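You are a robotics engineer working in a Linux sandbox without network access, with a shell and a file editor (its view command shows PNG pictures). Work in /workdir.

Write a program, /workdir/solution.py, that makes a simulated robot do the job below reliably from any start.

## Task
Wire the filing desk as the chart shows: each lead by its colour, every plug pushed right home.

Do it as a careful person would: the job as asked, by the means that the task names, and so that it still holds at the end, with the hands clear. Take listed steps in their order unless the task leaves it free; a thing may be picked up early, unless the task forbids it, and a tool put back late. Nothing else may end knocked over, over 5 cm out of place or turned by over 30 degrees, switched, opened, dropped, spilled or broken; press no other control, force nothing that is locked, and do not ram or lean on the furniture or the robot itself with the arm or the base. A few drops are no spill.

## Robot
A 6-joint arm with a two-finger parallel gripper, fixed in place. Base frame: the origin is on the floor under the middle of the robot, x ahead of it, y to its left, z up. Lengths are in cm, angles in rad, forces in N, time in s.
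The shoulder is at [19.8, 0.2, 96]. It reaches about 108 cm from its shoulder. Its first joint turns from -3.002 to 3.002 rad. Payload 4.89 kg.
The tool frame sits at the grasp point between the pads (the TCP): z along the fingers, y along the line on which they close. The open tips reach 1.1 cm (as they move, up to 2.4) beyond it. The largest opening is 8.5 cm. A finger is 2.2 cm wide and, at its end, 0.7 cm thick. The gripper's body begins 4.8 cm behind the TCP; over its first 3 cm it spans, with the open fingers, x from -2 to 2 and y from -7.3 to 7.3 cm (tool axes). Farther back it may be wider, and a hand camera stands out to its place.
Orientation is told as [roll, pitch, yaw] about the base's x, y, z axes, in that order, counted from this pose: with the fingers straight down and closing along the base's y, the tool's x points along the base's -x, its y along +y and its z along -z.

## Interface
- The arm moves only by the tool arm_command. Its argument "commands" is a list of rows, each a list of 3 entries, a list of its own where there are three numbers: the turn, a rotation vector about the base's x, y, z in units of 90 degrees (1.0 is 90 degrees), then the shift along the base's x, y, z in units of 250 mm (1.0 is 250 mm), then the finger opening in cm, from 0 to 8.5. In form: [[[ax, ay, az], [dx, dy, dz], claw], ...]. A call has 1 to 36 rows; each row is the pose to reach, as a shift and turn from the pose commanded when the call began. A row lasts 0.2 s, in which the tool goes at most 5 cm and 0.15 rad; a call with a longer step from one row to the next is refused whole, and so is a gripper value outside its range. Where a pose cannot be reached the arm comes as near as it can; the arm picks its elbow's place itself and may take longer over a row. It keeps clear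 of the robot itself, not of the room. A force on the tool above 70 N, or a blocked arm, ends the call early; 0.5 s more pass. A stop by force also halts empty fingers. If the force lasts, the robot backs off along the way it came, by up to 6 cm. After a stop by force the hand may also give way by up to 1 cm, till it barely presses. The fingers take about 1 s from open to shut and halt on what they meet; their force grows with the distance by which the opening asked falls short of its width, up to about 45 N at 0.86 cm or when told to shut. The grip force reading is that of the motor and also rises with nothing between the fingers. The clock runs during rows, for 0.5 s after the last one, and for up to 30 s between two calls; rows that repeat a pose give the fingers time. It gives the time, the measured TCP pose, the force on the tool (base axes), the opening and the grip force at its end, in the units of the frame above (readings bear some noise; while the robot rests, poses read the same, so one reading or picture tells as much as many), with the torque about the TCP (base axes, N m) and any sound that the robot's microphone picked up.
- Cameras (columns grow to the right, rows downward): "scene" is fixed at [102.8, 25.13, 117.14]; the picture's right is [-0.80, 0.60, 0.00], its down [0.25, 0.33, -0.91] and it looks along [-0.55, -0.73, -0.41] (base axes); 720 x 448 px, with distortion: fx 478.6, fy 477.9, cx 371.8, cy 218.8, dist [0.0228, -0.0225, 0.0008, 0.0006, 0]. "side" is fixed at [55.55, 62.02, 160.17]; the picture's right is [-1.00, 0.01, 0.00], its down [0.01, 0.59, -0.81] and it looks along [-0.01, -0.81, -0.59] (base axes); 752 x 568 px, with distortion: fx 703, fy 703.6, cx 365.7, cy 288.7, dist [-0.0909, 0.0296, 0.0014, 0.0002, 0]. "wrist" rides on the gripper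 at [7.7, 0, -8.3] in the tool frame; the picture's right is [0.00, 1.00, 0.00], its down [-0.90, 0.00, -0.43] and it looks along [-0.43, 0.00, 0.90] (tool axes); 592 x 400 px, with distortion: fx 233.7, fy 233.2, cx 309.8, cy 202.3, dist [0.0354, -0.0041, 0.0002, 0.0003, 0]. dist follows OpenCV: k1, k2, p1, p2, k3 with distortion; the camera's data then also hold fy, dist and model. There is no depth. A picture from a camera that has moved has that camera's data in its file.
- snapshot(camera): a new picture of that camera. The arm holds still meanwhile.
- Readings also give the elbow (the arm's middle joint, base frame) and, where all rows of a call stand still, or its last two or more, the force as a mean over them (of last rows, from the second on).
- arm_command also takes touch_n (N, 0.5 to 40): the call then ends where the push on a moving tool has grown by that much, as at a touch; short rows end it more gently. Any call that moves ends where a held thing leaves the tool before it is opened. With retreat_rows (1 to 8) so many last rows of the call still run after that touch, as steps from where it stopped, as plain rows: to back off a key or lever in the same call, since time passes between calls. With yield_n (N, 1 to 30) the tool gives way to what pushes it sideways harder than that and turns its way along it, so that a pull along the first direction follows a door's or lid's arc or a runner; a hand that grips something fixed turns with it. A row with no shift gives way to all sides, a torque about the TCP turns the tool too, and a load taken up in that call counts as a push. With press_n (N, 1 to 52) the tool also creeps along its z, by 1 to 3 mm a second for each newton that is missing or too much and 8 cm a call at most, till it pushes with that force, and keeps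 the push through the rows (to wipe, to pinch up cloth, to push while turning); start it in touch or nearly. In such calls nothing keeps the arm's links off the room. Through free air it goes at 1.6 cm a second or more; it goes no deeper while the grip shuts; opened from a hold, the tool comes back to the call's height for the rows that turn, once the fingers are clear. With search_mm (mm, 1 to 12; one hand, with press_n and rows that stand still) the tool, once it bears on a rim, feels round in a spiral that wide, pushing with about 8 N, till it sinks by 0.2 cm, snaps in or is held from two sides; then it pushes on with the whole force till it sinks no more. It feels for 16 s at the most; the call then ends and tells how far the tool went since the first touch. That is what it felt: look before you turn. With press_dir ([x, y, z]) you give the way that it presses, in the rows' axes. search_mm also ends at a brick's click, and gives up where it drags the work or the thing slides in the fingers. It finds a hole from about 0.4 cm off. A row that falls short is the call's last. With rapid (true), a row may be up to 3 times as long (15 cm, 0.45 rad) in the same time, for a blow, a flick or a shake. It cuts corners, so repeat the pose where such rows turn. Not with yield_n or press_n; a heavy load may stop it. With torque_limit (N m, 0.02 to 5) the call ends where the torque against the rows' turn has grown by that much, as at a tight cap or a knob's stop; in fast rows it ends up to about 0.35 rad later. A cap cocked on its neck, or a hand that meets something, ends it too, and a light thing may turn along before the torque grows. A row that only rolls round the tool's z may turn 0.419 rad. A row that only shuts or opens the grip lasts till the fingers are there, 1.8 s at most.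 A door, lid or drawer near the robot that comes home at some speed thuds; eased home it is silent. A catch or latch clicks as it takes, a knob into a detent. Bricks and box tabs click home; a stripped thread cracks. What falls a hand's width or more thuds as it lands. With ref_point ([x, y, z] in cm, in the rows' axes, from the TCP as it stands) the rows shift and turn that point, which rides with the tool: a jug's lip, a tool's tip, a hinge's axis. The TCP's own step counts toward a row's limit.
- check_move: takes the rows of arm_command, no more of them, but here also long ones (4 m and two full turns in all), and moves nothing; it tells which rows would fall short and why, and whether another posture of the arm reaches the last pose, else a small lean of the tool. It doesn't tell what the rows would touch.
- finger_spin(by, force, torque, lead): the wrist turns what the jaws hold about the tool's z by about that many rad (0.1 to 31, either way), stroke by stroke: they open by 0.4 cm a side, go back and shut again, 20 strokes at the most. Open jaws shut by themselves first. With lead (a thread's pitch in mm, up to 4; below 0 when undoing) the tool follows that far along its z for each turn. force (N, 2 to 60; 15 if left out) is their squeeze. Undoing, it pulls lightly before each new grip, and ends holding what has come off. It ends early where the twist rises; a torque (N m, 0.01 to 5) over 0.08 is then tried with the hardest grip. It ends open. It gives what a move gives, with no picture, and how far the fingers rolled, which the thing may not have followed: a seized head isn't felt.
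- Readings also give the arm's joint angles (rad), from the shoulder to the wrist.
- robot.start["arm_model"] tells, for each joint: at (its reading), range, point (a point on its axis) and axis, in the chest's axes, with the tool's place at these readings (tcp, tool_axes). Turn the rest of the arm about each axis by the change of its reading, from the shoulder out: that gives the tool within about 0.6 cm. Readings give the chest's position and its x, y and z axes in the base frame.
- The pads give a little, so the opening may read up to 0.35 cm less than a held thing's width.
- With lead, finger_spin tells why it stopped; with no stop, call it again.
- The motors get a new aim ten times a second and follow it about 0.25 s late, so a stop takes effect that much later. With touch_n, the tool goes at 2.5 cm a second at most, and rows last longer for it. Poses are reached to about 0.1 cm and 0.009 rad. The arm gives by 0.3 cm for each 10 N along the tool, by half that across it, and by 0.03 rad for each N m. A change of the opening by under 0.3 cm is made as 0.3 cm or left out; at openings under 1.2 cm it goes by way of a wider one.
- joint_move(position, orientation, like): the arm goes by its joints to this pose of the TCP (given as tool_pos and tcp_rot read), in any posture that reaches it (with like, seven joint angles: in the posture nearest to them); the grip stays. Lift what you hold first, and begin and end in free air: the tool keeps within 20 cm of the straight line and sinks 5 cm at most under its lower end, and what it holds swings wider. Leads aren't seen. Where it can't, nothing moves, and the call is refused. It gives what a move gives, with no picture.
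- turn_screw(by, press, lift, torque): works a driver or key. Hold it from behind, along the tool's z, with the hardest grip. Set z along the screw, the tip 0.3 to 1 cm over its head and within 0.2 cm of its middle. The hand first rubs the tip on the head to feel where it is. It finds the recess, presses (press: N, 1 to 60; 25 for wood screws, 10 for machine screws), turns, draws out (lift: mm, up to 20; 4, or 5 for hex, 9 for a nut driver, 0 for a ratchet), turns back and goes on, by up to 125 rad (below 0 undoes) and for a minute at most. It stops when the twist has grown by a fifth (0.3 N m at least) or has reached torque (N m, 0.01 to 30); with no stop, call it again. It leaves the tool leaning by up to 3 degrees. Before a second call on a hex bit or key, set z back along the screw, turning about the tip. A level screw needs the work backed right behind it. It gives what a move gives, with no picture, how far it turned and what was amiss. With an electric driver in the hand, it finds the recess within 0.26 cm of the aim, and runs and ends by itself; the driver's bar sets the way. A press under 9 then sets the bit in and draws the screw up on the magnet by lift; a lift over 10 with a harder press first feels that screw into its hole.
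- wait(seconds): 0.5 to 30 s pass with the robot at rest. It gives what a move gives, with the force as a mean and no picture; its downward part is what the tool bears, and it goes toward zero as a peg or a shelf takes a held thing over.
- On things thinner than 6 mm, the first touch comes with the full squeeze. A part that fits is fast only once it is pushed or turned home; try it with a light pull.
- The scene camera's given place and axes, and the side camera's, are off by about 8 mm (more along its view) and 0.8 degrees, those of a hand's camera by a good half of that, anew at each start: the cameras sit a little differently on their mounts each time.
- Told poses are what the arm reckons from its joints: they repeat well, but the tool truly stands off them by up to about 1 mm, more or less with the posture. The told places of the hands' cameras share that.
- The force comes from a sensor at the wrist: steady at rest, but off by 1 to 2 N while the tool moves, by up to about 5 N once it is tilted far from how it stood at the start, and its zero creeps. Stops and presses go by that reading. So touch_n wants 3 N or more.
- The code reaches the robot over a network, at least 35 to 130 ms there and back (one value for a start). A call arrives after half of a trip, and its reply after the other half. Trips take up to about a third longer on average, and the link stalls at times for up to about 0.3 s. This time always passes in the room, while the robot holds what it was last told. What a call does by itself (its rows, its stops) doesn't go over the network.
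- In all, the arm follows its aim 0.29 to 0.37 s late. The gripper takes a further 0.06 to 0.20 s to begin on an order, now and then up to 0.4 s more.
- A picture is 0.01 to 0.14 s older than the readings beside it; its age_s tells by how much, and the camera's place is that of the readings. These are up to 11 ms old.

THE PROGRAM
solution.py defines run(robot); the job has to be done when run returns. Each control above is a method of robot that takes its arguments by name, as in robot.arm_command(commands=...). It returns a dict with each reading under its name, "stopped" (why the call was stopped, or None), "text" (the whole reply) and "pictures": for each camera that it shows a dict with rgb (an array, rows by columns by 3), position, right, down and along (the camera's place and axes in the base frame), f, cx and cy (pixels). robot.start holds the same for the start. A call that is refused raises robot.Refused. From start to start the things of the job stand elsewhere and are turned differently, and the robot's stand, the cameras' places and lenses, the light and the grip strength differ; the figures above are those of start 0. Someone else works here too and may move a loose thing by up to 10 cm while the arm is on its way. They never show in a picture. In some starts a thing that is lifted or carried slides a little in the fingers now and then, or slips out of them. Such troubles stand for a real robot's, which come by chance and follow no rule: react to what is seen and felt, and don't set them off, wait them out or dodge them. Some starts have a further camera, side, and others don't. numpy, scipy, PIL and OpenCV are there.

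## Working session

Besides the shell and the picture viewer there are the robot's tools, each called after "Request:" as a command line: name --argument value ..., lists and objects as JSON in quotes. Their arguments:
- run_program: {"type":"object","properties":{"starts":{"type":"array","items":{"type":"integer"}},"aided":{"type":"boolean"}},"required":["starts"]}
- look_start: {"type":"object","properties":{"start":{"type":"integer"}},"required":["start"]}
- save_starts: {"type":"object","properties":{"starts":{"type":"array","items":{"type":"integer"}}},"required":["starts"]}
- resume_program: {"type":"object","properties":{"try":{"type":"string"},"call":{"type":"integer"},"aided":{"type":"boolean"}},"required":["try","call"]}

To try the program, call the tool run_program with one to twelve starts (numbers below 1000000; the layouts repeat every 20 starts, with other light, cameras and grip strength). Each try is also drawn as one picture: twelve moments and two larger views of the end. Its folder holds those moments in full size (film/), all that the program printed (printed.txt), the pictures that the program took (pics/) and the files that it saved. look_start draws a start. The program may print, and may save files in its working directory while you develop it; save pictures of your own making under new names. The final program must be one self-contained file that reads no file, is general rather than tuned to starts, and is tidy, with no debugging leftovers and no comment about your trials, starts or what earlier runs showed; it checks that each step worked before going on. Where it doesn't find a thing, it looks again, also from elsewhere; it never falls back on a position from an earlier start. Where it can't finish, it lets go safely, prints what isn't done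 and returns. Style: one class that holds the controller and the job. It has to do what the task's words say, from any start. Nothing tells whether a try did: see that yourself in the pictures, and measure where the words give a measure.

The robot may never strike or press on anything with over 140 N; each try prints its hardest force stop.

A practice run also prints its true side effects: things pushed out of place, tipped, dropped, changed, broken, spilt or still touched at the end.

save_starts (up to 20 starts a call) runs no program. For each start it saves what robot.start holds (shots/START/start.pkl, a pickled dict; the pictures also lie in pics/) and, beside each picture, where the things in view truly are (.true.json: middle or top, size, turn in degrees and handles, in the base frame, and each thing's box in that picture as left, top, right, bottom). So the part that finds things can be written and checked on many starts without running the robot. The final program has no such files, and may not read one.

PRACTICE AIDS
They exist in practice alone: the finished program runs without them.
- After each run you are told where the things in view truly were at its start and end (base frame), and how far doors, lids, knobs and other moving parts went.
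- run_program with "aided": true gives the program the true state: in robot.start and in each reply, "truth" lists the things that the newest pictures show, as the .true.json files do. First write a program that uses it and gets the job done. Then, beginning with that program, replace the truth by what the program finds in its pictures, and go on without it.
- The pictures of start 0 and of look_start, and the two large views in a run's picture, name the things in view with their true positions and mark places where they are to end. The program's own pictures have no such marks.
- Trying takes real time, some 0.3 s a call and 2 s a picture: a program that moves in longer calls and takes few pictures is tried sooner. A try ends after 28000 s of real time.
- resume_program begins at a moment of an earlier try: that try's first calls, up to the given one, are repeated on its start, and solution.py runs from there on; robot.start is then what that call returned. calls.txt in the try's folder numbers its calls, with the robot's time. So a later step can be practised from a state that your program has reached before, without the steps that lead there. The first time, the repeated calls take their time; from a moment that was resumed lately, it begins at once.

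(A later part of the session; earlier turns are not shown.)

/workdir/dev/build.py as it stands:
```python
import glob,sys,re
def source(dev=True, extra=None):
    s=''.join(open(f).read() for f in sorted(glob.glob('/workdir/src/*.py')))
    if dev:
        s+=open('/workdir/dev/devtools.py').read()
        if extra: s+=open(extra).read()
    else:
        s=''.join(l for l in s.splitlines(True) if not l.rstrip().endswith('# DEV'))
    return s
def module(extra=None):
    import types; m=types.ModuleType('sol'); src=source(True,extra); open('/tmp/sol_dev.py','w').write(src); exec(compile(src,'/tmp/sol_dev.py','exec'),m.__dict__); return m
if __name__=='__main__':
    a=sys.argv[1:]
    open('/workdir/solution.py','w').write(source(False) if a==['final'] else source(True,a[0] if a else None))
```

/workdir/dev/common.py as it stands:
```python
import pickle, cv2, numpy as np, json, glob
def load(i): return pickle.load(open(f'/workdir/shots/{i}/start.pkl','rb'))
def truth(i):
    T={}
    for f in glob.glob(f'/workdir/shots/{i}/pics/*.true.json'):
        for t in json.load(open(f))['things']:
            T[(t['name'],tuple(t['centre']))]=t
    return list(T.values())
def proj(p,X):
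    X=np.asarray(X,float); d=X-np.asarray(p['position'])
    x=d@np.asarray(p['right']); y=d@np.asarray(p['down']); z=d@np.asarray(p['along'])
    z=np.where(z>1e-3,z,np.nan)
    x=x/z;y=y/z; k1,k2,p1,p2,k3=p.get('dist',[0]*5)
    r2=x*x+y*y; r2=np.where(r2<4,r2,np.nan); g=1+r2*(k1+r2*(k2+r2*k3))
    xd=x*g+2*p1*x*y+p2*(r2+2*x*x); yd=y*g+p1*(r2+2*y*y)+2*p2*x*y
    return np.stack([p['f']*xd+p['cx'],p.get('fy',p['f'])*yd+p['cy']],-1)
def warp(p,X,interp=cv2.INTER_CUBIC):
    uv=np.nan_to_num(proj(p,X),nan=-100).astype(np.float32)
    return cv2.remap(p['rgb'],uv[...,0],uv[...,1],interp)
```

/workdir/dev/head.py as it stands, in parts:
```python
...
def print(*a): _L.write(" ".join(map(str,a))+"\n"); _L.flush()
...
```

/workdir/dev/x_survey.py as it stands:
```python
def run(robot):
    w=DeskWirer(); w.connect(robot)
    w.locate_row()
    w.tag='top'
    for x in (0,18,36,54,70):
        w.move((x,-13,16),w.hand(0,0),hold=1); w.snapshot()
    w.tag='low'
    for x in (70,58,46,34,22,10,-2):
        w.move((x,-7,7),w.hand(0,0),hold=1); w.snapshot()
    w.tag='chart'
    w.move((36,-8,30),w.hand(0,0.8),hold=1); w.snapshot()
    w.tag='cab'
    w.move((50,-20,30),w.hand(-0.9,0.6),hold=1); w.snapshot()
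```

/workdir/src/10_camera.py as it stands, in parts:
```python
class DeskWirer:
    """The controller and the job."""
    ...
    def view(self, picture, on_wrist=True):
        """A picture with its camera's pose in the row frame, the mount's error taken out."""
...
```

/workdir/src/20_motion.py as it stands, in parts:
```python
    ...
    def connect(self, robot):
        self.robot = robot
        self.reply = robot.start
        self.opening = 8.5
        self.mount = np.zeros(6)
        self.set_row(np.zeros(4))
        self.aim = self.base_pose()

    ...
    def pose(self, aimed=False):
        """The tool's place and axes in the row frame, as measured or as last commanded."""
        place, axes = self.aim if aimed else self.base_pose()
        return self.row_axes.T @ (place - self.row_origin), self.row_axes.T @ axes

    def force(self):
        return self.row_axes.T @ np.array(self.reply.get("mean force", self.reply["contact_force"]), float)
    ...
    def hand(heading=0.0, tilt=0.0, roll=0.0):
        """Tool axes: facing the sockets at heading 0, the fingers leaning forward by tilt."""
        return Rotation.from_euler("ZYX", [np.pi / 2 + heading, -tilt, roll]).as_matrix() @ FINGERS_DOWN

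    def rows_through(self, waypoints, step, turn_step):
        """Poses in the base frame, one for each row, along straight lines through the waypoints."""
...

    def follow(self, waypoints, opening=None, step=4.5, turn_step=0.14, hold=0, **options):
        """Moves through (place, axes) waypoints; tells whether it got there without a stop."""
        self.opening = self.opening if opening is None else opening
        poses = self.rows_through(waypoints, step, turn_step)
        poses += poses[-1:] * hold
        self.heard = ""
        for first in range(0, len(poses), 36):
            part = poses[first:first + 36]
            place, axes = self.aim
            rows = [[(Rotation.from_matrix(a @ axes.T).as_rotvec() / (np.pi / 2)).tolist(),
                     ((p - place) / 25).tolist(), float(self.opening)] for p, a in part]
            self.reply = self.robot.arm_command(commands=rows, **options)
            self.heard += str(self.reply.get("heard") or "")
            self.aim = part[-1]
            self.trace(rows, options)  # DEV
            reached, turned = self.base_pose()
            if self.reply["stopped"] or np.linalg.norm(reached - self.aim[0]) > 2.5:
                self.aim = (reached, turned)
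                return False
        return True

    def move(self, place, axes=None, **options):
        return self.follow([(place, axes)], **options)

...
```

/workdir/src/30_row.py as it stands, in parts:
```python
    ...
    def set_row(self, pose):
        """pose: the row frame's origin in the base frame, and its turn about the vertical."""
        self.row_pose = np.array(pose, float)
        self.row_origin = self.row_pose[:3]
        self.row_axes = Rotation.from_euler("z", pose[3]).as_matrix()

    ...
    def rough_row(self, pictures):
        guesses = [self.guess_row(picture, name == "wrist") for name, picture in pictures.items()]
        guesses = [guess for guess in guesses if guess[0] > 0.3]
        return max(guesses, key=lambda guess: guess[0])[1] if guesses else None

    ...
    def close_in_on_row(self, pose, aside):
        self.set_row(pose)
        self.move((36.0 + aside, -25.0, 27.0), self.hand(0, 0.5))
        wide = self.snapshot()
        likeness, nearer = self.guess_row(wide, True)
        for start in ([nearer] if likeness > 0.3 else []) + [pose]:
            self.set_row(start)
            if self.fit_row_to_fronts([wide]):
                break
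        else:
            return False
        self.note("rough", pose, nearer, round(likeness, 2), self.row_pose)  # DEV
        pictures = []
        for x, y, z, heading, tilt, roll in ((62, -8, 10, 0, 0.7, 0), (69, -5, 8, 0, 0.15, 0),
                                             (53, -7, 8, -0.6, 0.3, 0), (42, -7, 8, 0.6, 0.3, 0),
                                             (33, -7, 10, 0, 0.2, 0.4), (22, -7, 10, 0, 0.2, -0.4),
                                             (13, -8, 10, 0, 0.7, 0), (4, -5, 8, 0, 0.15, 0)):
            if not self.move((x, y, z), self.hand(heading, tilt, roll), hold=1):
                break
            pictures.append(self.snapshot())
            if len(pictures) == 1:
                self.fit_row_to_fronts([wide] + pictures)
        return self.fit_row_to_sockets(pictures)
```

```bash
cd /workdir; for d in $(ls -d runs/* | tail -4); do echo $d; grep -v "   mv" $d/log.txt; done; ls $d/pics | head -12 | tr '\n' ' '; head -5 $d/calls.txt; head -8 $d/log.txt
```

```text
runs/008_start0
   2.2 c2 rough [ 79.752 -25.597  74.592  -2.307] [ 78.248 -29.33   71.989  -2.306] 0.58 [ 81.115 -30.89   72.307  -2.356]
  20.8 c18 calibration 32 0.2 0.43 [ 0.294 -0.097  0.69  -0.005  0.001 -0.003] [ 81.765 -30.729  72.49   -2.357]
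runs/008_start1
   2.9 c2 rough [40.182 69.747 71.552 -0.757] [39.723 67.625 71.679 -0.734] 0.63 [41.346 70.526 71.983 -0.784]
  20.7 c18 calibration 35 0.22 0.6 [ 0.404  0.355  0.407 -0.003 -0.001 -0.002] [41.284 71.144 72.512 -0.786]
runs/008_start2
   2.6 c2 rough [22.213 91.114 76.132 -0.722] [26.745 88.93  72.592 -0.737] 0.61 [28.46  91.997 72.636 -0.792]
  21.2 c18 calibration 32 0.13 0.54 [ 0.47  -0.126  0.192  0.005  0.011 -0.004] [27.12  92.38  72.565 -0.785]
runs/008_start3
   2.4 c2 rough [15.462 78.459 73.081 -0.759] [13.481 79.223 71.729 -0.74 ] 0.48 [15.322 82.046 71.878 -0.776]
   5.7 c9 rough [15.452 78.434 73.108 -0.758] [13.531 79.274 71.675 -0.742] 0.47 [15.345 82.091 71.853 -0.778]
   8.9 c16 rough [15.455 78.434 73.106 -0.758] [13.499 79.234 71.702 -0.742] 0.48 [15.338 82.084 71.85  -0.778]
  12.4 c23 rough [15.462 78.418 73.123 -0.759] [13.524 79.272 71.673 -0.742] 0.47 [15.343 82.089 71.854 -0.778]
  15.7 c30 rough [15.456 78.443 73.089 -0.758] [13.515 79.284 71.665 -0.742] 0.49 [15.339 82.092 71.852 -0.778]
  19.0 c37 rough [15.458 78.444 73.098 -0.758] [13.499 79.234 71.71  -0.742] 0.49 [15.343 82.092 71.852 -0.778]
000_scene.json 000_scene.png 000_side.json 000_side.png 000_wrist.json 000_wrist.png 002_wrist.json 002_wrist.png 005_scene.json 005_scene.png 006_wrist.json 006_wrist.png 1 2.4 s arm_command
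2 2.5 s snapshot
3 3.5 s arm_command
4 4.4 s arm_command
5 4.5 s snapshot
   2.4 c1    mv 10 [ 36. -25.  27.] err [-12.05  -4.18   0.11] [-0.143  0.06  -0.238] F [-1.2  0.1  0.6] w 8.53 0.0   
   2.4 c2 rough [15.462 78.459 73.081 -0.759] [13.481 79.223 71.729 -0.74 ] 0.48 [15.322 82.046 71.878 -0.776]
   3.5 c3    mv 12 [62. -8. 10.] err [-34.72 -23.08  18.21] [-0.342  0.082 -0.216] F [-1.2 -0.2  0.4] w 8.53 0.0   
   4.4 c4    mv 20 [ 48.   0. 110.] err [-34.98  40.76  -9.9 ] [ 0.057 -0.038  0.568] F [-0.9  0.5  0.5] w 8.53 0.1   
   5.7 c8    mv 3 [ 36. -25.  27.] err [-11.85  -4.03  -0.01] [-0.143  0.061 -0.24 ] F [-1.1 -0.1  0.5] w 8.53 0.1   
   5.7 c9 rough [15.452 78.434 73.108 -0.758] [13.531 79.274 71.675 -0.742] 0.47 [15.345 82.091 71.853 -0.778]
   6.8 c10    mv 12 [62. -8. 10.] err [-34.65 -23.07  18.25] [-0.342  0.082 -0.214] F [-0.8 -0.1  0.5] w 8.53 0.1   
   7.7 c11    mv 11 [ 36.71  30.92 110.  ] err [-23.69   9.84  -9.9 ] [ 0.065 -0.016 -0.132] F [-0.9  0.6  0.7] w 8.53 0.0   
```

```bash
cd /workdir; cat >> dev/common.py <<'E'
def shots(d):
    out=[]
    with open(f'{d}/shots.pkl','rb') as f:
        while True:
            try: r=pickle.load(f)
            except EOFError: break
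            out.append(r)
    files=[x for x in sorted(glob.glob(f'{d}/pics/*.png'),key=lambda s:int(s.split('/')[-1].split('_')[0])) if not x.split('/')[-1].startswith('000_')]
    files=files[len(files)-len(out):] if len(files)>=len(out) else files
    for r,f in zip(out,files): r['file']=f; r['rgb']=cv2.imread(f)[...,::-1].copy()
    return out
def mont(ims,n,name='/workdir/view/a.jpg'):
    h=max(i.shape[0] for i in ims); w=max(i.shape[1] for i in ims)
    ims=[np.pad(i,((0,h-i.shape[0]),(0,w-i.shape[1]),(0,0))) for i in ims]
    while len(ims)%n: ims.append(np.zeros_like(ims[0]))
    cv2.imwrite(name,np.vstack([np.hstack(ims[j:j+n]) for j in range(0,len(ims),n)])[...,::-1])
def vw(w,r,last=None):
    last=last or r
    w.set_row(last['row']); w.mount=last['mount']; return w.view(r,r['cam']=='wrist')
E
python3 - <<'E'
import sys; sys.path.insert(0,'dev')
from common import *
ims=[]
for i in range(3):
    S=shots(f'runs/008_start{i}')
    ims+=[S[k]['rgb'][::-1,::-1] for k in (10,-2,-1)]
mont(ims,3)
E
sed -i 's/self.move((36.0 + aside, -25.0, 27.0), self.hand(0, 0.5))/self.move((36.0 + aside, -15.0, 28.0), self.hand(0, 0.3))/' src/30_row.py
cat > dev/x_t.py <<'E'
def run(robot):
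    w=DeskWirer(); w.connect(robot)
    w.set_row(w.rough_row(robot.start['pictures']))
    poses=w.rows_through([((36,-25,27),w.hand(0,0.5))],4.5,0.14); place,axes=w.aim
    rows = [[(Rotation.from_matrix(a @ axes.T).as_rotvec() / (np.pi / 2)).tolist(),((p - place) / 25).tolist(), 8.5] for p, a in poses]
    print(robot.check_move(commands=rows)); print(robot.check_move(commands=rows[:2]))
    r=robot.arm_command(commands=rows); print({k:v for k,v in r.items() if k in ('stopped','text')})
E
python3 dev/build.py dev/x_t.py
```

```text
(no output)
```

View /workdir/view/a.jpg

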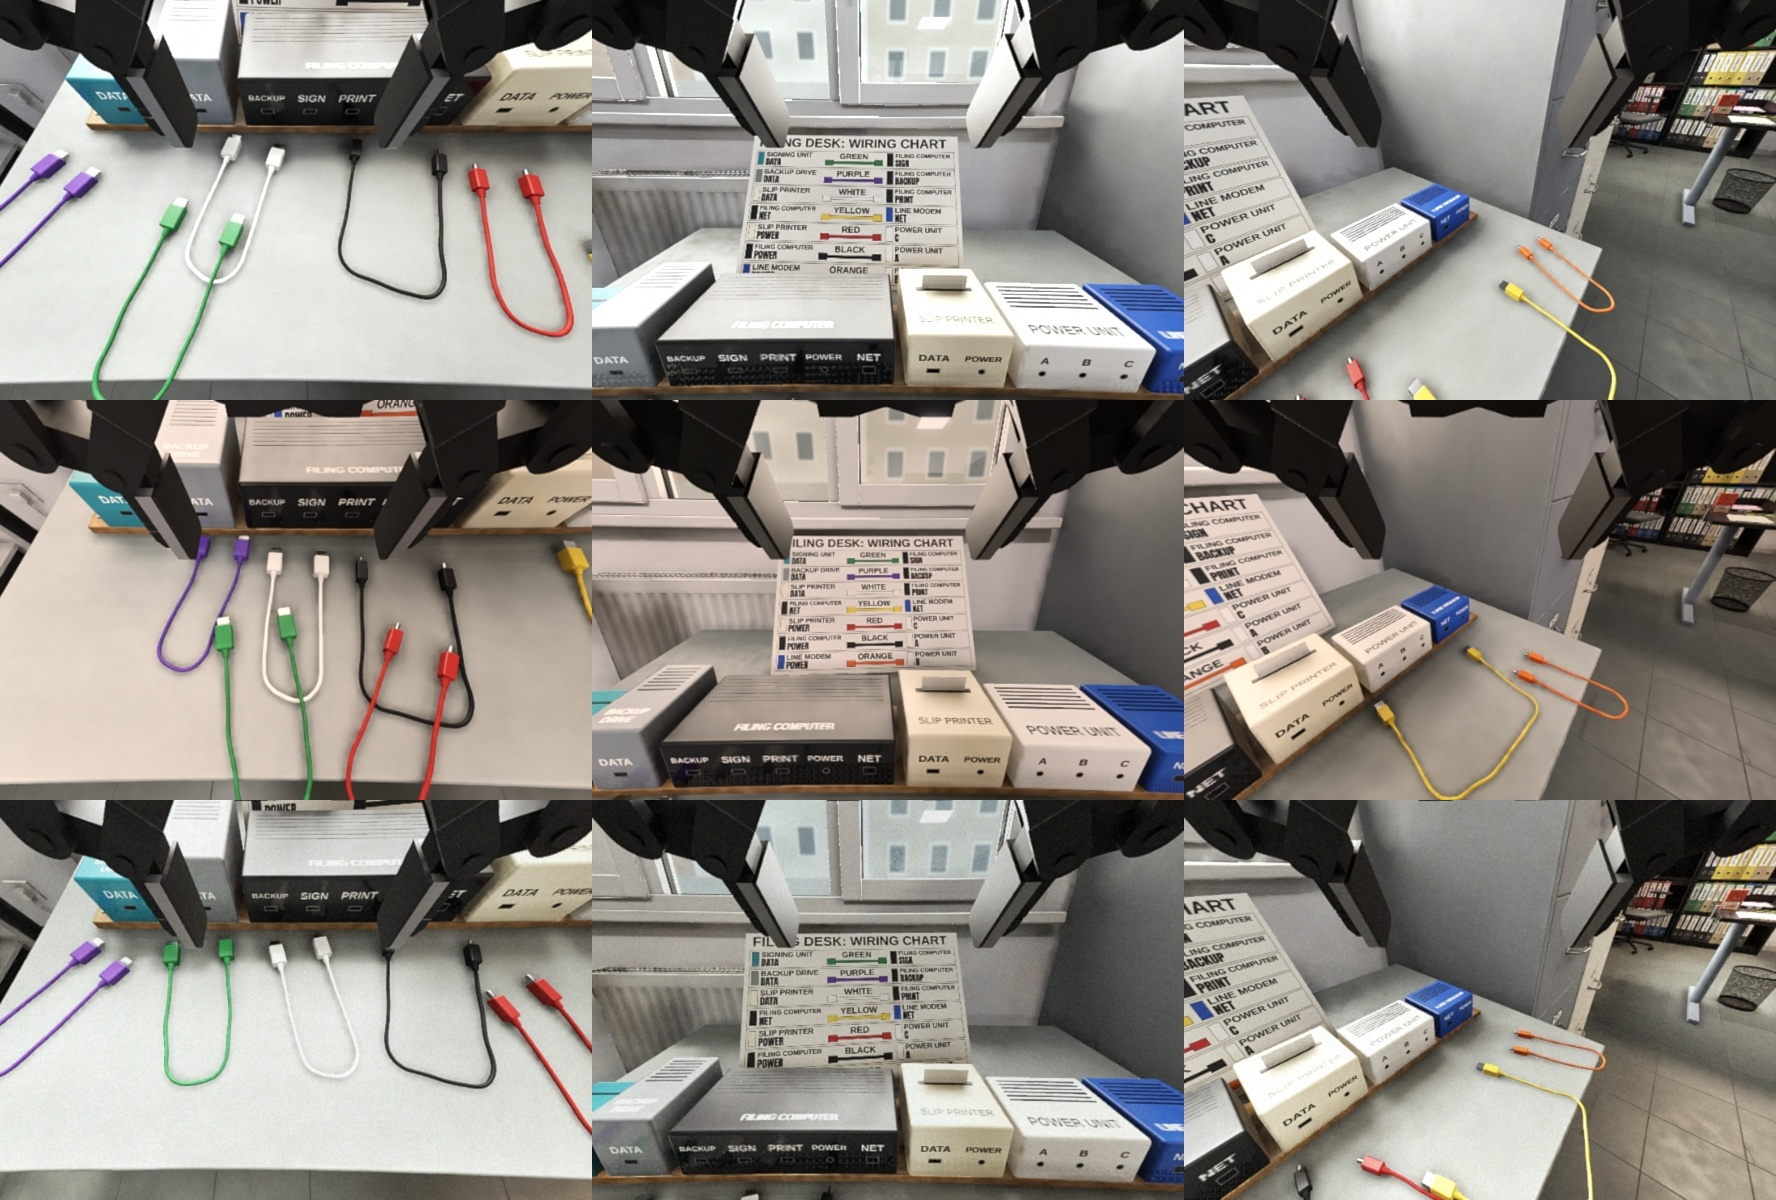

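Request:
run_program --starts '[3]'

```text
start 3: the program ran to its end; ended at 3 s after 3 calls; force stops 0; side effects: none; picture: runs/009_start3/film.png
truly, at the start (base frame, cm): green lead middle [13.3, 67.2, 72.8]; green plug middle [18.8, 75.3, 73.0], turned -54.0 degrees; green plug middle [22.7, 70.0, 73.0], turned -54.0 degrees; purple lead middle [-1.0, 78.5, 72.8]; purple plug middle [6.1, 84.3, 73.0], turned -67.0 degrees; purple plug middle [8.1, 79.7, 73.0], turned -67.0 degrees; white lead middle [19.3, 57.6, 72.8]; white plug middle [24.3, 65.5, 73.0], turned -49.0 degrees; white plug middle [27.9, 61.4, 73.0], turned -49.0 degrees; yellow lead middle [38.0, 22.5, 72.2]; yellow plug middle [41.4, 36.3, 73.1], turned -53.0 degrees; yellow plug middle [52.3, 21.9, 73.1], turned -53.0 degrees; red lead middle [37.5, 43.0, 72.8]; red plug middle [42.0, 51.1, 73.1], turned -45.0 degrees; red plug middle [45.6, 47.4, 73.1], turned -45.0 degrees; black lead middle [24.0, 49.0, 72.8]
truly, at the end (base frame, cm): green lead middle [13.3, 67.2, 72.8]; green plug middle [18.8, 75.3, 73.0], turned -54.0 degrees; green plug middle [22.7, 70.0, 73.0], turned -54.0 degrees; purple lead middle [-1.0, 78.5, 72.8]; purple plug middle [6.1, 84.3, 73.0], turned -67.0 degrees; purple plug middle [8.1, 79.7, 73.0], turned -67.0 degrees; white lead middle [19.3, 57.6, 72.8]; white plug middle [24.3, 65.5, 73.0], turned -49.0 degrees; white plug middle [27.9, 61.4, 73.0], turned -49.0 degrees; yellow lead middle [38.0, 22.5, 72.2]; yellow plug middle [41.4, 36.3, 73.1], turned -53.0 degrees; yellow plug middle [52.3, 21.9, 73.1], turned -53.0 degrees; red lead middle [37.5, 43.0, 72.8]; red plug middle [42.0, 51.1, 73.1], turned -45.0 degrees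; red plug middle [45.6, 47.4, 73.1], turned -45.0 degrees; black lead middle [24.0, 49.0, 72.8]
{'stopped': None, 'text': "would fall short: row 8, 9, 10 (row 8: the arm would meet the robot's body; short by 4.2 cm and 0.087 rad; no clear posture reaches the last pose from here; it does with the tool turned by [0.157, 0.175, 0.122] rad about the base axes)", 'would fall short': "row 8, 9, 10 (row 8: the arm would meet the robot's body; short by 4.2 cm and 0.087 rad; no clear posture reaches the last pose from here; it does with the tool turned by [0.157, 0.175, 0.122] rad about the base axes)", 'pictures': {}}
{'stopped': None, 'text': 'every row is in reach', 'every row is in reach': '', 'pictures': {}}
{'stopped': None, 'text': "time_s: 2.5\ntool_pos: [12.81, 40.72, 100.21]\ntcp_rot: [0.045, -0.351, 0.556]\ncontact_force: [-1.5, 0.8, 0.5]\nft_torque: [-0.12, -0.18, -0.07]\ngrip_width: 8.53\ngrasp_force: 0.0\njoint angles: [1.175, -0.288, 0.0, 2.306, 2.334, 1.735, 0.583]\nelbow: [0.7, -10.91, 136.8]\nout of reach, approached as far as the arm can: row 8 (row 8: the arm would meet the robot's body; short by 4.2 cm and 0.087 rad)\njoints allow a turn about the tool's z of: [2.443, -3.491]\nchest position: [-0.0, 0.01, 95.99]\nchest axes: [[1.0, 0.0, 0.0], [0.0, 1.0, 0.0], [0.0, 0.0, 1.0]]"}
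```

```bash
cd /workdir; python3 - <<'E'
s=open('src/20_motion.py').read()
s=s.replace('''            place, axes = self.aim
            rows = [[(Rotation.from_matrix(a @ axes.T).as_rotvec() / (np.pi / 2)).tolist(),
                     ((p - place) / 25).tolist(), float(self.opening)] for p, a in part]
''','''            rows = self.as_rows(part)
''')
s=s.replace('''    def follow(self''','''    def as_rows(self, poses):
        place, axes = self.aim
        return [[(Rotation.from_matrix(a @ axes.T).as_rotvec() / (np.pi / 2)).tolist(),
                 ((p - place) / 25).tolist(), float(self.opening)] for p, a in poses]

    def in_reach(self, waypoints):
        rows = self.as_rows(self.rows_through(waypoints, 12.0, 0.4))
        self._calls = getattr(self, "_calls", 0) + 1  # DEV
        return "fall short" not in self.robot.check_move(commands=rows)["text"]

    def follow(self''')
open('src/20_motion.py','w').write(s)
s=open('src/30_row.py').read()
s=s.replace('''            if not self.move((x, y, z), self.hand(heading, tilt, roll), hold=1):
                break
''','''            poses = (((x, y, z), self.hand(share * heading, share * tilt, share * roll)) for share in (1, 0.7, 0.4))
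            pose = next((pose for pose in poses if self.in_reach([pose])), None)
            if pose is None:
                continue
            if not self.follow([pose], hold=1):
                break
''')
open('src/30_row.py','w').write(s)
E
sed -i 's/w.move((36,-8,30),w.hand(0,0.8)/w.move((36,-2,36),w.hand(0,0.45)/; s/w.move((50,-20,30),w.hand(-0.9,0.6)/w.move((60,-14,30),w.hand(-0.9,0.3)/' dev/x_survey.py; python3 dev/build.py dev/x_survey.py
```

```text
(no output)
```

Request:
run_program --starts '[3,4,5,6,7,8,9,10,11,12,13,14]'

```text
start 3: the program ran to its end; ended at 48 s after 54 calls; force stops 0; side effects: none; picture: runs/010_start3/film.png
truly, at the start (base frame, cm): green lead middle [13.3, 67.2, 72.8]; green plug middle [18.8, 75.3, 73.0], turned -54.0 degrees; green plug middle [22.7, 70.0, 73.0], turned -54.0 degrees; purple lead middle [-1.0, 78.5, 72.8]; purple plug middle [6.1, 84.3, 73.0], turned -67.0 degrees; purple plug middle [8.1, 79.7, 73.0], turned -67.0 degrees; white lead middle [19.3, 57.6, 72.8]; white plug middle [24.3, 65.5, 73.0], turned -49.0 degrees; white plug middle [27.9, 61.4, 73.0], turned -49.0 degrees; yellow lead middle [38.0, 22.5, 72.2]; yellow plug middle [41.4, 36.3, 73.1], turned -53.0 degrees; yellow plug middle [52.3, 21.9, 73.1], turned -53.0 degrees; red lead middle [37.5, 43.0, 72.8]; red plug middle [42.0, 51.1, 73.1], turned -45.0 degrees; red plug middle [45.6, 47.4, 73.1], turned -45.0 degrees; black lead middle [24.0, 49.0, 72.8]
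truly, at the end (base frame, cm): green lead middle [13.3, 67.2, 72.8]; green plug middle [18.8, 75.3, 73.0], turned -54.0 degrees; green plug middle [22.7, 70.0, 73.0], turned -54.0 degrees; purple lead middle [-1.0, 78.5, 72.8]; purple plug middle [6.1, 84.3, 73.0], turned -67.0 degrees; purple plug middle [8.1, 79.7, 73.0], turned -67.0 degrees; white lead middle [19.3, 57.6, 72.8]; white plug middle [24.3, 65.5, 73.0], turned -49.0 degrees; white plug middle [27.9, 61.4, 73.0], turned -49.0 degrees; yellow lead middle [38.0, 22.5, 72.2]; yellow plug middle [41.4, 36.3, 73.1], turned -53.0 degrees; yellow plug middle [52.3, 21.9, 73.1], turned -53.0 degrees; red lead middle [37.5, 43.0, 72.8]; red plug middle [42.0, 51.1, 73.1], turned -45.0 degrees; red plug middle [45.6, 47.4, 73.1], turned -45.0 degrees; black lead middle [24.0, 49.0, 72.8]

start 4: the program ran to its end; ended at 46 s after 54 calls; force stops 0; side effects: none; picture: runs/010_start4/film.png
truly, at the start (base frame, cm): green lead middle [65.3, -13.8, 72.9]; green plug middle [75.0, -16.1, 73.0], turned -119.0 degrees; green plug middle [71.5, -20.7, 73.1], turned -117.0 degrees; purple lead middle [72.1, 0.2, 72.7]; purple plug middle [75.9, -8.3, 73.0], turned -172.0 degrees; purple plug middle [70.9, -9.0, 73.0], turned -172.0 degrees; white lead middle [69.1, -19.5, 72.8]; white plug middle [76.4, -25.5, 73.0], turned -149.0 degrees; white plug middle [71.6, -28.3, 73.0], turned -143.0 degrees; yellow lead middle [32.5, -44.5, 72.8]; yellow plug middle [47.1, -41.1, 73.2], turned -113.0 degrees; yellow plug middle [38.0, -56.9, 73.1], turned -114.0 degrees; red lead middle [44.1, -38.7, 72.8]; red plug middle [51.5, -44.1, 73.1], turned -144.0 degrees; red plug middle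 [47.5, -47.4, 73.1], turned -141.0 degrees; black lead middle [51.5, -30.9, 72.8]
truly, at the end (base frame, cm): green lead middle [65.3, -13.8, 72.9]; green plug middle [75.0, -16.1, 73.0], turned -119.0 degrees; green plug middle [71.5, -20.7, 73.1], turned -117.0 degrees; purple lead middle [72.1, 0.2, 72.7]; purple plug middle [75.9, -8.3, 73.0], turned -172.0 degrees; purple plug middle [70.9, -9.0, 73.0], turned -172.0 degrees; white lead middle [69.1, -19.5, 72.8]; white plug middle [76.4, -25.5, 73.0], turned -149.0 degrees; white plug middle [71.6, -28.3, 73.0], turned -143.0 degrees; yellow lead middle [32.5, -44.5, 72.8]; yellow plug middle [47.1, -41.1, 73.2], turned -113.0 degrees; yellow plug middle [38.0, -56.9, 73.1], turned -114.0 degrees; red lead middle [44.1, -38.7, 72.8]; red plug middle [51.5, -44.1, 73.1], turned -144.0 degrees; red plug middle [47.5, -47.4, 73.1], turned -141.0 degrees; black lead middle [51.5, -30.9, 72.8]

start 5: the program ran to its end; ended at 47 s after 54 calls; force stops 0; side effects: none; picture: runs/010_start5/film.png
truly, at the start (base frame, cm): green lead middle [29.5, 64.9, 72.8]; green plug middle [31.5, 74.4, 73.0], turned -31.0 degrees; green plug middle [37.0, 71.1, 73.0], turned -31.0 degrees; purple lead middle [21.4, 80.4, 72.8]; purple plug middle [24.2, 89.2, 73.0], turned -34.0 degrees; purple plug middle [28.3, 86.4, 73.0], turned -34.0 degrees; white lead middle [34.2, 58.6, 72.8]; white plug middle [38.4, 67.0, 73.0], turned -43.0 degrees; white plug middle [42.4, 63.2, 73.0], turned -43.0 degrees; yellow lead middle [66.7, 29.2, 72.7]; yellow plug middle [67.1, 43.4, 73.1], turned -41.0 degrees; yellow plug middle [80.7, 31.7, 73.1], turned -41.0 degrees; red lead middle [46.5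, 39.5, 72.7]; red plug middle [51.0, 47.5, 73.1], turned -45.0 degrees; red plug middle [54.6, 43.9, 73.1], turned -45.0 degrees; black lead middle [47.1, 52.3, 72.8]
truly, at the end (base frame, cm): green lead middle [29.5, 64.9, 72.8]; green plug middle [31.5, 74.4, 73.0], turned -31.0 degrees; green plug middle [37.0, 71.1, 73.0], turned -31.0 degrees; purple lead middle [21.4, 80.4, 72.8]; purple plug middle [24.2, 89.2, 73.0], turned -34.0 degrees; purple plug middle [28.3, 86.4, 73.0], turned -34.0 degrees; white lead middle [34.2, 58.6, 72.8]; white plug middle [38.4, 67.0, 73.0], turned -43.0 degrees; white plug middle [42.4, 63.2, 73.0], turned -43.0 degrees; yellow lead middle [66.7, 29.2, 72.7]; yellow plug middle [67.1, 43.4, 73.1], turned -41.0 degrees; yellow plug middle [80.7, 31.7, 73.1], turned -41.0 degrees; red lead middle [46.5, 39.5, 72.7]; red plug middle [51.0, 47.5, 73.1], turned -45.0 degrees; red plug middle [54.6, 43.9, 73.1], turned -45.0 degrees; black lead middle [47.1, 52.3, 72.8]

start 6: the program ran to its end; ended at 52 s after 54 calls; force stops 0; side effects: none; picture: runs/010_start6/film.png
truly, at the start (base frame, cm): green lead middle [28.9, 65.9, 72.8]; green plug middle [31.5, 75.3, 73.0], turned -35.0 degrees; green plug middle [36.8, 71.6, 73.0], turned -35.0 degrees; purple lead middle [19.7, 79.9, 72.8]; purple plug middle [27.7, 84.4, 73.0], turned -77.0 degrees; purple plug middle [28.9, 79.5, 73.0], turned -77.0 degrees; white lead middle [35.2, 59.5, 72.8]; white plug middle [40.6, 67.2, 73.0], turned -52.0 degrees; white plug middle [43.9, 62.8, 73.0], turned -52.0 degrees; yellow lead middle [65.4, 28.3, 72.8]; yellow plug middle [63.1, 42.3, 73.1], turned -29.0 degrees; yellow plug middle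 [78.8, 33.4, 73.2], turned -32.0 degrees; red lead middle [57.0, 43.9, 72.8]; red plug middle [58.4, 53.1, 73.1], turned -25.0 degrees; red plug middle [63.1, 50.9, 73.1], turned -25.0 degrees; black lead middle [46.8, 51.7, 72.8]
truly, at the end (base frame, cm): green lead middle [28.9, 65.9, 72.8]; green plug middle [31.5, 75.3, 73.0], turned -35.0 degrees; green plug middle [36.8, 71.6, 73.0], turned -35.0 degrees; purple lead middle [19.7, 79.9, 72.8]; purple plug middle [27.7, 84.4, 73.0], turned -77.0 degrees; purple plug middle [28.9, 79.5, 73.0], turned -77.0 degrees; white lead middle [35.2, 59.5, 72.8]; white plug middle [40.6, 67.2, 73.0], turned -52.0 degrees; white plug middle [43.9, 62.8, 73.0], turned -52.0 degrees; yellow lead middle [65.4, 28.3, 72.8]; yellow plug middle [63.1, 42.3, 73.1], turned -29.0 degrees; yellow plug middle [78.8, 33.4, 73.2], turned -32.0 degrees; red lead middle [57.0, 43.9, 72.8]; red plug middle [58.4, 53.1, 73.1], turned -25.0 degrees; red plug middle [63.1, 50.9, 73.1], turned -25.0 degrees; black lead middle [46.8, 51.7, 72.8]

start 7: the program ran to its end; ended at 49 s after 54 calls; force stops 0; side effects: none; picture: runs/010_start7/film.png
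truly, at the start (base frame, cm): green lead middle [22.6, 62.4, 72.9]; green plug middle [31.7, 66.5, 73.1], turned -83.0 degrees; green plug middle [31.8, 60.1, 73.0], turned -82.0 degrees; purple lead middle [21.0, 67.6, 72.8]; purple plug middle [22.2, 76.8, 73.0], turned -21.0 degrees; purple plug middle [26.6, 74.8, 73.0], turned -24.0 degrees; white lead middle [37.0, 55.3, 72.8]; white plug middle [43.1, 62.4, 73.0], turned -58.0 degrees; white plug middle [46.0, 57.7, 73.0], turned -58.0 degrees; yellow lead middle [57.3, 22.7, 72.7]; yellow plug middle [62.4, 36.0, 73.1], turned -60.0 degrees; yellow plug middle [71.4, 20.4, 73.1], turned -60.0 degrees; red lead middle [49.4, 35.3, 72.9]; red plug middle [55.2, 42.6, 73.1], turned -55.0 degrees; red plug middle [58.2, 38.3, 73.1], turned -54.0 degrees; black lead middle [48.5, 43.2, 72.8]
truly, at the end (base frame, cm): green lead middle [22.6, 62.4, 72.9]; green plug middle [31.7, 66.5, 73.1], turned -83.0 degrees; green plug middle [31.8, 60.1, 73.0], turned -82.0 degrees; purple lead middle [21.0, 67.6, 72.8]; purple plug middle [22.2, 76.8, 73.0], turned -21.0 degrees; purple plug middle [26.6, 74.8, 73.0], turned -24.0 degrees; white lead middle [37.0, 55.3, 72.8]; white plug middle [43.1, 62.4, 73.0], turned -58.0 degrees; white plug middle [46.0, 57.7, 73.0], turned -58.0 degrees; yellow lead middle [57.3, 22.7, 72.7]; yellow plug middle [62.4, 36.0, 73.1], turned -60.0 degrees; yellow plug middle [71.4, 20.4, 73.1], turned -60.0 degrees; red lead middle [49.4, 35.3, 72.9]; red plug middle [55.2, 42.6, 73.1], turned -55.0 degrees; red plug middle [58.2, 38.3, 73.1], turned -54.0 degrees; black lead middle [48.5, 43.2, 72.8]

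start 8: the program ran to its end; ended at 45 s after 54 calls; force stops 0; side effects: none; picture: runs/010_start8/film.png
truly, at the start (base frame, cm): green lead middle [17.2, 54.9, 72.7]; green plug middle [22.4, 63.2, 73.0], turned -51.0 degrees; green plug middle [26.4, 58.1, 73.0], turned -51.0 degrees; purple lead middle [14.8, 66.5, 72.8]; purple plug middle [18.7, 74.8, 73.0], turned -41.0 degrees; purple plug middle [22.5, 71.5, 73.0], turned -41.0 degrees; white lead middle [36.7, 48.6, 72.8]; white plug middle [39.9, 57.5, 73.0], turned -38.0 degrees; white plug middle [44.3, 54.1, 73.0], turned -38.0 degrees; yellow lead middle [55.5, 16.4, 72.6]; yellow plug middle [50.0, 29.5, 73.1], turned -17.0 degrees; yellow plug middle [67.3, 24.3, 73.1], turned -17.0 degrees; red lead middle [43.0, 36.3, 72.9]; red plug middle [49.7, 42.8, 73.1], turned -60.0 degrees; red plug middle [52.0, 38.2, 73.1], turned -62.0 degrees; black lead middle [38.0, 39.9, 73.0]
truly, at the end (base frame, cm): green lead middle [17.2, 54.9, 72.7]; green plug middle [22.4, 63.2, 73.0], turned -51.0 degrees; green plug middle [26.4, 58.1, 73.0], turned -51.0 degrees; purple lead middle [14.8, 66.5, 72.8]; purple plug middle [18.7, 74.8, 73.0], turned -41.0 degrees; purple plug middle [22.5, 71.5, 73.0], turned -41.0 degrees; white lead middle [36.7, 48.6, 72.8]; white plug middle [39.9, 57.5, 73.0], turned -38.0 degrees; white plug middle [44.3, 54.1, 73.0], turned -38.0 degrees; yellow lead middle [55.5, 16.4, 72.6]; yellow plug middle [50.0, 29.5, 73.1], turned -17.0 degrees; yellow plug middle [67.3, 24.3, 73.1], turned -17.0 degrees; red lead middle [43.0, 36.3, 72.9]; red plug middle [49.7, 42.8, 73.1], turned -60.0 degrees; red plug middle [52.0, 38.2, 73.1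], turned -62.0 degrees; black lead middle [38.0, 39.9, 73.0]

start 9: the program ran to its end; ended at 46 s after 54 calls; force stops 0; side effects: none; picture: runs/010_start9/film.png
truly, at the start (base frame, cm): green lead middle [17.6, 64.8, 72.8]; green plug middle [24.6, 71.5, 73.0], turned -66.0 degrees; green plug middle [27.3, 65.6, 73.0], turned -66.0 degrees; purple lead middle [14.2, 74.0, 72.8]; purple plug middle [16.1, 83.0, 73.0], turned -28.0 degrees; purple plug middle [20.5, 80.6, 73.0], turned -28.0 degrees; white lead middle [28.2, 61.2, 72.8]; white plug middle [34.0, 68.7, 73.0], turned -57.0 degrees; white plug middle [37.0, 64.0, 73.0], turned -57.0 degrees; yellow lead middle [54.0, 36.8, 72.8]; yellow plug middle [56.4, 50.4, 73.1], turned -47.0 degrees; yellow plug middle [68.8, 37.4, 73.1], turned -46.0 degrees; red lead middle [46.9, 37.3, 72.8]; red plug middle [46.5, 46.5, 73.1], turned -14.0 degrees; red plug middle [51.5, 45.4, 73.1], turned -14.0 degrees; black lead middle [41.5, 50.5, 72.8]
truly, at the end (base frame, cm): green lead middle [17.6, 64.8, 72.8]; green plug middle [24.6, 71.5, 73.0], turned -66.0 degrees; green plug middle [27.3, 65.6, 73.0], turned -66.0 degrees; purple lead middle [14.2, 74.0, 72.8]; purple plug middle [16.1, 83.0, 73.0], turned -28.0 degrees; purple plug middle [20.5, 80.6, 73.0], turned -28.0 degrees; white lead middle [28.2, 61.2, 72.8]; white plug middle [34.0, 68.7, 73.0], turned -57.0 degrees; white plug middle [37.0, 64.0, 73.0], turned -57.0 degrees; yellow lead middle [54.0, 36.8, 72.8]; yellow plug middle [56.4, 50.4, 73.1], turned -47.0 degrees; yellow plug middle [68.8, 37.4, 73.1], turned -46.0 degrees; red lead middle [46.9, 37.3, 72.8]; red plug middle [46.5, 46.5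, 73.1], turned -14.0 degrees; red plug middle [51.5, 45.4, 73.1], turned -14.0 degrees; black lead middle [41.5, 50.5, 72.8]

start 10: the program ran to its end; ended at 55 s after 60 calls; force stops 0; side effects: none; picture: runs/010_start10/film.png
truly, at the start (base frame, cm): green lead middle [16.0, 64.0, 72.7]; green plug middle [21.3, 72.7, 73.0], turned -44.0 degrees; green plug middle [24.7, 67.1, 73.0], turned -47.0 degrees; purple lead middle [16.8, 77.9, 72.8]; purple plug middle [20.4, 86.3, 73.0], turned -39.0 degrees; purple plug middle [24.3, 83.1, 73.0], turned -39.0 degrees; white lead middle [26.9, 60.8, 72.8]; white plug middle [33.8, 67.1, 73.0], turned -61.0 degrees; white plug middle [36.1, 62.3, 73.0], turned -65.0 degrees; yellow lead middle [56.6, 31.6, 72.7]; yellow plug middle [59.8, 45.4, 73.1], turned -52.0 degrees; yellow plug middle [70.9, 31.2, 73.1], turned -52.0 degrees; red lead middle [44.0, 46.3, 72.8]; red plug middle [50.6, 52.6, 73.1], turned -59.0 degrees; red plug middle [53.1, 48.3, 73.1], turned -61.0 degrees; black lead middle [35.4, 52.0, 72.8]
truly, at the end (base frame, cm): green lead middle [16.0, 64.0, 72.7]; green plug middle [21.3, 72.7, 73.0], turned -44.0 degrees; green plug middle [24.7, 67.1, 73.0], turned -47.0 degrees; purple lead middle [16.8, 77.9, 72.8]; purple plug middle [20.4, 86.3, 73.0], turned -39.0 degrees; purple plug middle [24.3, 83.1, 73.0], turned -39.0 degrees; white lead middle [26.9, 60.8, 72.8]; white plug middle [33.8, 67.1, 73.0], turned -61.0 degrees; white plug middle [36.1, 62.3, 73.0], turned -65.0 degrees; yellow lead middle [56.6, 31.6, 72.7]; yellow plug middle [59.8, 45.4, 73.1], turned -52.0 degrees; yellow plug middle [70.9, 31.2, 73.1], turned -52.0 degrees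; red lead middle [44.0, 46.3, 72.8]; red plug middle [50.6, 52.6, 73.1], turned -59.0 degrees; red plug middle [53.1, 48.3, 73.1], turned -61.0 degrees; black lead middle [35.4, 52.0, 72.8]

start 11: the program ran to its end; ended at 49 s after 54 calls; force stops 0; side effects: none; picture: runs/010_start11/film.png
truly, at the start (base frame, cm): green lead middle [28.6, 67.1, 73.2]; green plug middle [36.9, 72.1, 73.0], turned -80.0 degrees; green plug middle [38.0, 65.7, 73.0], turned -80.0 degrees; purple lead middle [23.7, 58.1, 72.8]; purple plug middle [27.2, 66.6, 73.0], turned -38.0 degrees; purple plug middle [31.1, 63.5, 73.0], turned -38.0 degrees; white lead middle [37.5, 55.7, 72.8]; white plug middle [42.8, 63.4, 73.0], turned -52.0 degrees; white plug middle [46.2, 59.0, 73.0], turned -52.0 degrees; yellow lead middle [64.8, 21.1, 72.7]; yellow plug middle [64.7, 35.3, 73.1], turned -39.0 degrees; yellow plug middle [78.8, 24.1, 73.1], turned -39.0 degrees; red lead middle [56.6, 34.1, 72.8]; red plug middle [57.4, 43.4, 73.1], turned -21.0 degrees; red plug middle [62.3, 41.5, 73.1], turned -21.0 degrees; black lead middle [47.1, 43.6, 72.8]
truly, at the end (base frame, cm): green lead middle [28.6, 67.1, 73.2]; green plug middle [36.9, 72.1, 73.0], turned -80.0 degrees; green plug middle [38.0, 65.7, 73.0], turned -80.0 degrees; purple lead middle [23.7, 58.1, 72.8]; purple plug middle [27.2, 66.6, 73.0], turned -38.0 degrees; purple plug middle [31.1, 63.5, 73.0], turned -38.0 degrees; white lead middle [37.5, 55.7, 72.8]; white plug middle [42.8, 63.4, 73.0], turned -52.0 degrees; white plug middle [46.2, 59.0, 73.0], turned -52.0 degrees; yellow lead middle [64.8, 21.1, 72.7]; yellow plug middle [64.7, 35.3, 73.1], turned -39.0 degrees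; yellow plug middle [78.8, 24.1, 73.1], turned -39.0 degrees; red lead middle [56.6, 34.1, 72.8]; red plug middle [57.4, 43.4, 73.1], turned -21.0 degrees; red plug middle [62.3, 41.5, 73.1], turned -21.0 degrees; black lead middle [47.1, 43.6, 72.8]

start 12: the program ran to its end; ended at 48 s after 54 calls; force stops 0; side effects: none; picture: runs/010_start12/film.png
truly, at the start (base frame, cm): green lead middle [11.8, 70.1, 72.8]; green plug middle [19.2, 76.3, 73.0], turned -69.0 degrees; green plug middle [21.5, 70.3, 73.0], turned -69.0 degrees; purple lead middle [0.9, 71.6, 72.7]; purple plug middle [6.6, 78.9, 73.0], turned -54.0 degrees; purple plug middle [9.5, 74.8, 73.0], turned -54.0 degrees; white lead middle [22.5, 61.5, 72.8]; white plug middle [26.8, 69.8, 73.0], turned -44.0 degrees; white plug middle [30.7, 66.0, 73.0], turned -44.0 degrees; yellow lead middle [48.4, 29.4, 72.7]; yellow plug middle [50.2, 43.5, 73.1], turned -46.0 degrees; yellow plug middle [62.6, 30.4, 73.1], turned -46.0 degrees; red lead middle [37.9, 41.9, 72.8]; red plug middle [41.7, 50.3, 73.1], turned -40.0 degrees; red plug middle [45.6, 46.9, 73.1], turned -40.0 degrees; black lead middle [28.5, 54.1, 72.8]
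truly, at the end (base frame, cm): green lead middle [11.8, 70.1, 72.8]; green plug middle [19.2, 76.3, 73.0], turned -69.0 degrees; green plug middle [21.5, 70.3, 73.0], turned -69.0 degrees; purple lead middle [0.9, 71.6, 72.7]; purple plug middle [6.6, 78.9, 73.0], turned -54.0 degrees; purple plug middle [9.5, 74.8, 73.0], turned -54.0 degrees; white lead middle [22.5, 61.5, 72.8]; white plug middle [26.8, 69.8, 73.0], turned -44.0 degrees; white plug middle [30.7, 66.0, 73.0], turned -44.0 degrees; yellow lead middle [48.4, 29.4, 72.7]; yellow plug middle [50.2, 43.5, 73.1], turned -46.0 degrees; yellow plug middle [62.6, 30.4, 73.1], turned -46.0 degrees; red lead middle [37.9, 41.9, 72.8]; red plug middle [41.7, 50.3, 73.1], turned -40.0 degrees; red plug middle [45.6, 46.9, 73.1], turned -40.0 degrees; black lead middle [28.5, 54.1, 72.8]

start 13: the program ran to its end; ended at 49 s after 54 calls; force stops 0; side effects: none; picture: runs/010_start13/film.png
truly, at the start (base frame, cm): green lead middle [8.0, 67.7, 72.8]; green plug middle [10.8, 77.1, 73.0], turned -36.0 degrees; green plug middle [16.0, 73.2, 73.0], turned -36.0 degrees; purple lead middle [2.3, 78.5, 72.8]; purple plug middle [4.2, 87.5, 73.0], turned -28.0 degrees; purple plug middle [8.6, 85.2, 73.0], turned -28.0 degrees; white lead middle [20.3, 60.0, 72.8]; white plug middle [24.4, 68.4, 73.0], turned -43.0 degrees; white plug middle [28.4, 64.7, 73.0], turned -43.0 degrees; yellow lead middle [44.3, 35.1, 72.7]; yellow plug middle [45.7, 49.3, 73.1], turned -45.0 degrees; yellow plug middle [58.5, 36.6, 73.1], turned -45.0 degrees; red lead middle [28.6, 40.7, 73.0]; red plug middle [33.0, 49.0, 73.1], turned -44.0 degrees; red plug middle [36.7, 45.2, 73.1],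 turned -43.0 degrees; black lead middle [32.8, 46.3, 72.8]
truly, at the end (base frame, cm): green lead middle [8.0, 67.7, 72.8]; green plug middle [10.8, 77.1, 73.0], turned -36.0 degrees; green plug middle [16.0, 73.2, 73.0], turned -36.0 degrees; purple lead middle [2.3, 78.5, 72.8]; purple plug middle [4.2, 87.5, 73.0], turned -28.0 degrees; purple plug middle [8.6, 85.2, 73.0], turned -28.0 degrees; white lead middle [20.3, 60.0, 72.8]; white plug middle [24.4, 68.4, 73.0], turned -43.0 degrees; white plug middle [28.4, 64.7, 73.0], turned -43.0 degrees; yellow lead middle [44.3, 35.1, 72.7]; yellow plug middle [45.7, 49.3, 73.1], turned -45.0 degrees; yellow plug middle [58.5, 36.6, 73.1], turned -45.0 degrees; red lead middle [28.6, 40.7, 73.0]; red plug middle [33.0, 49.0, 73.1], turned -44.0 degrees; red plug middle [36.7, 45.2, 73.1], turned -43.0 degrees; black lead middle [32.8, 46.3, 72.8]

start 14: the program ran to its end; ended at 49 s after 54 calls; force stops 0; side effects: none; picture: runs/010_start14/film.png
truly, at the start (base frame, cm): green lead middle [46.1, 44.8, 72.7]; green plug middle [54.8, 49.1, 73.0], turned -83.0 degrees; green plug middle [55.6, 42.7, 73.0], turned -83.0 degrees; purple lead middle [48.7, 60.5, 72.8]; purple plug middle [56.1, 66.1, 73.0], turned -69.0 degrees; purple plug middle [57.9, 61.4, 73.0], turned -69.0 degrees; white lead middle [59.6, 47.8, 73.1]; white plug middle [67.0, 51.3, 73.0], turned -85.0 degrees; white plug middle [67.4, 45.8, 73.0], turned -86.0 degrees; yellow lead middle [53.3, -1.2, 72.7]; yellow plug middle [63.4, 8.4, 73.1], turned -85.0 degrees; yellow plug middle [65.1, -9.5, 73.1], turned -85.0 degrees; red lead middle [56.2, 19.1, 72.8]; red plug middle [65.1, 21.4, 73.1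], turned -92.0 degrees; red plug middle [65.0, 16.2, 73.1], turned -92.0 degrees; black lead middle [48.3, 29.1, 72.7]
truly, at the end (base frame, cm): green lead middle [46.1, 44.8, 72.7]; green plug middle [54.8, 49.1, 73.0], turned -83.0 degrees; green plug middle [55.6, 42.7, 73.0], turned -83.0 degrees; purple lead middle [48.7, 60.5, 72.8]; purple plug middle [56.1, 66.1, 73.0], turned -69.0 degrees; purple plug middle [57.9, 61.4, 73.0], turned -69.0 degrees; white lead middle [59.6, 47.8, 73.1]; white plug middle [67.0, 51.3, 73.0], turned -85.0 degrees; white plug middle [67.4, 45.8, 73.0], turned -86.0 degrees; yellow lead middle [53.3, -1.2, 72.7]; yellow plug middle [63.4, 8.4, 73.1], turned -85.0 degrees; yellow plug middle [65.1, -9.5, 73.1], turned -85.0 degrees; red lead middle [56.2, 19.1, 72.8]; red plug middle [65.1, 21.4, 73.1], turned -92.0 degrees; red plug middle [65.0, 16.2, 73.1], turned -92.0 degrees; black lead middle [48.3, 29.1, 72.7]
```

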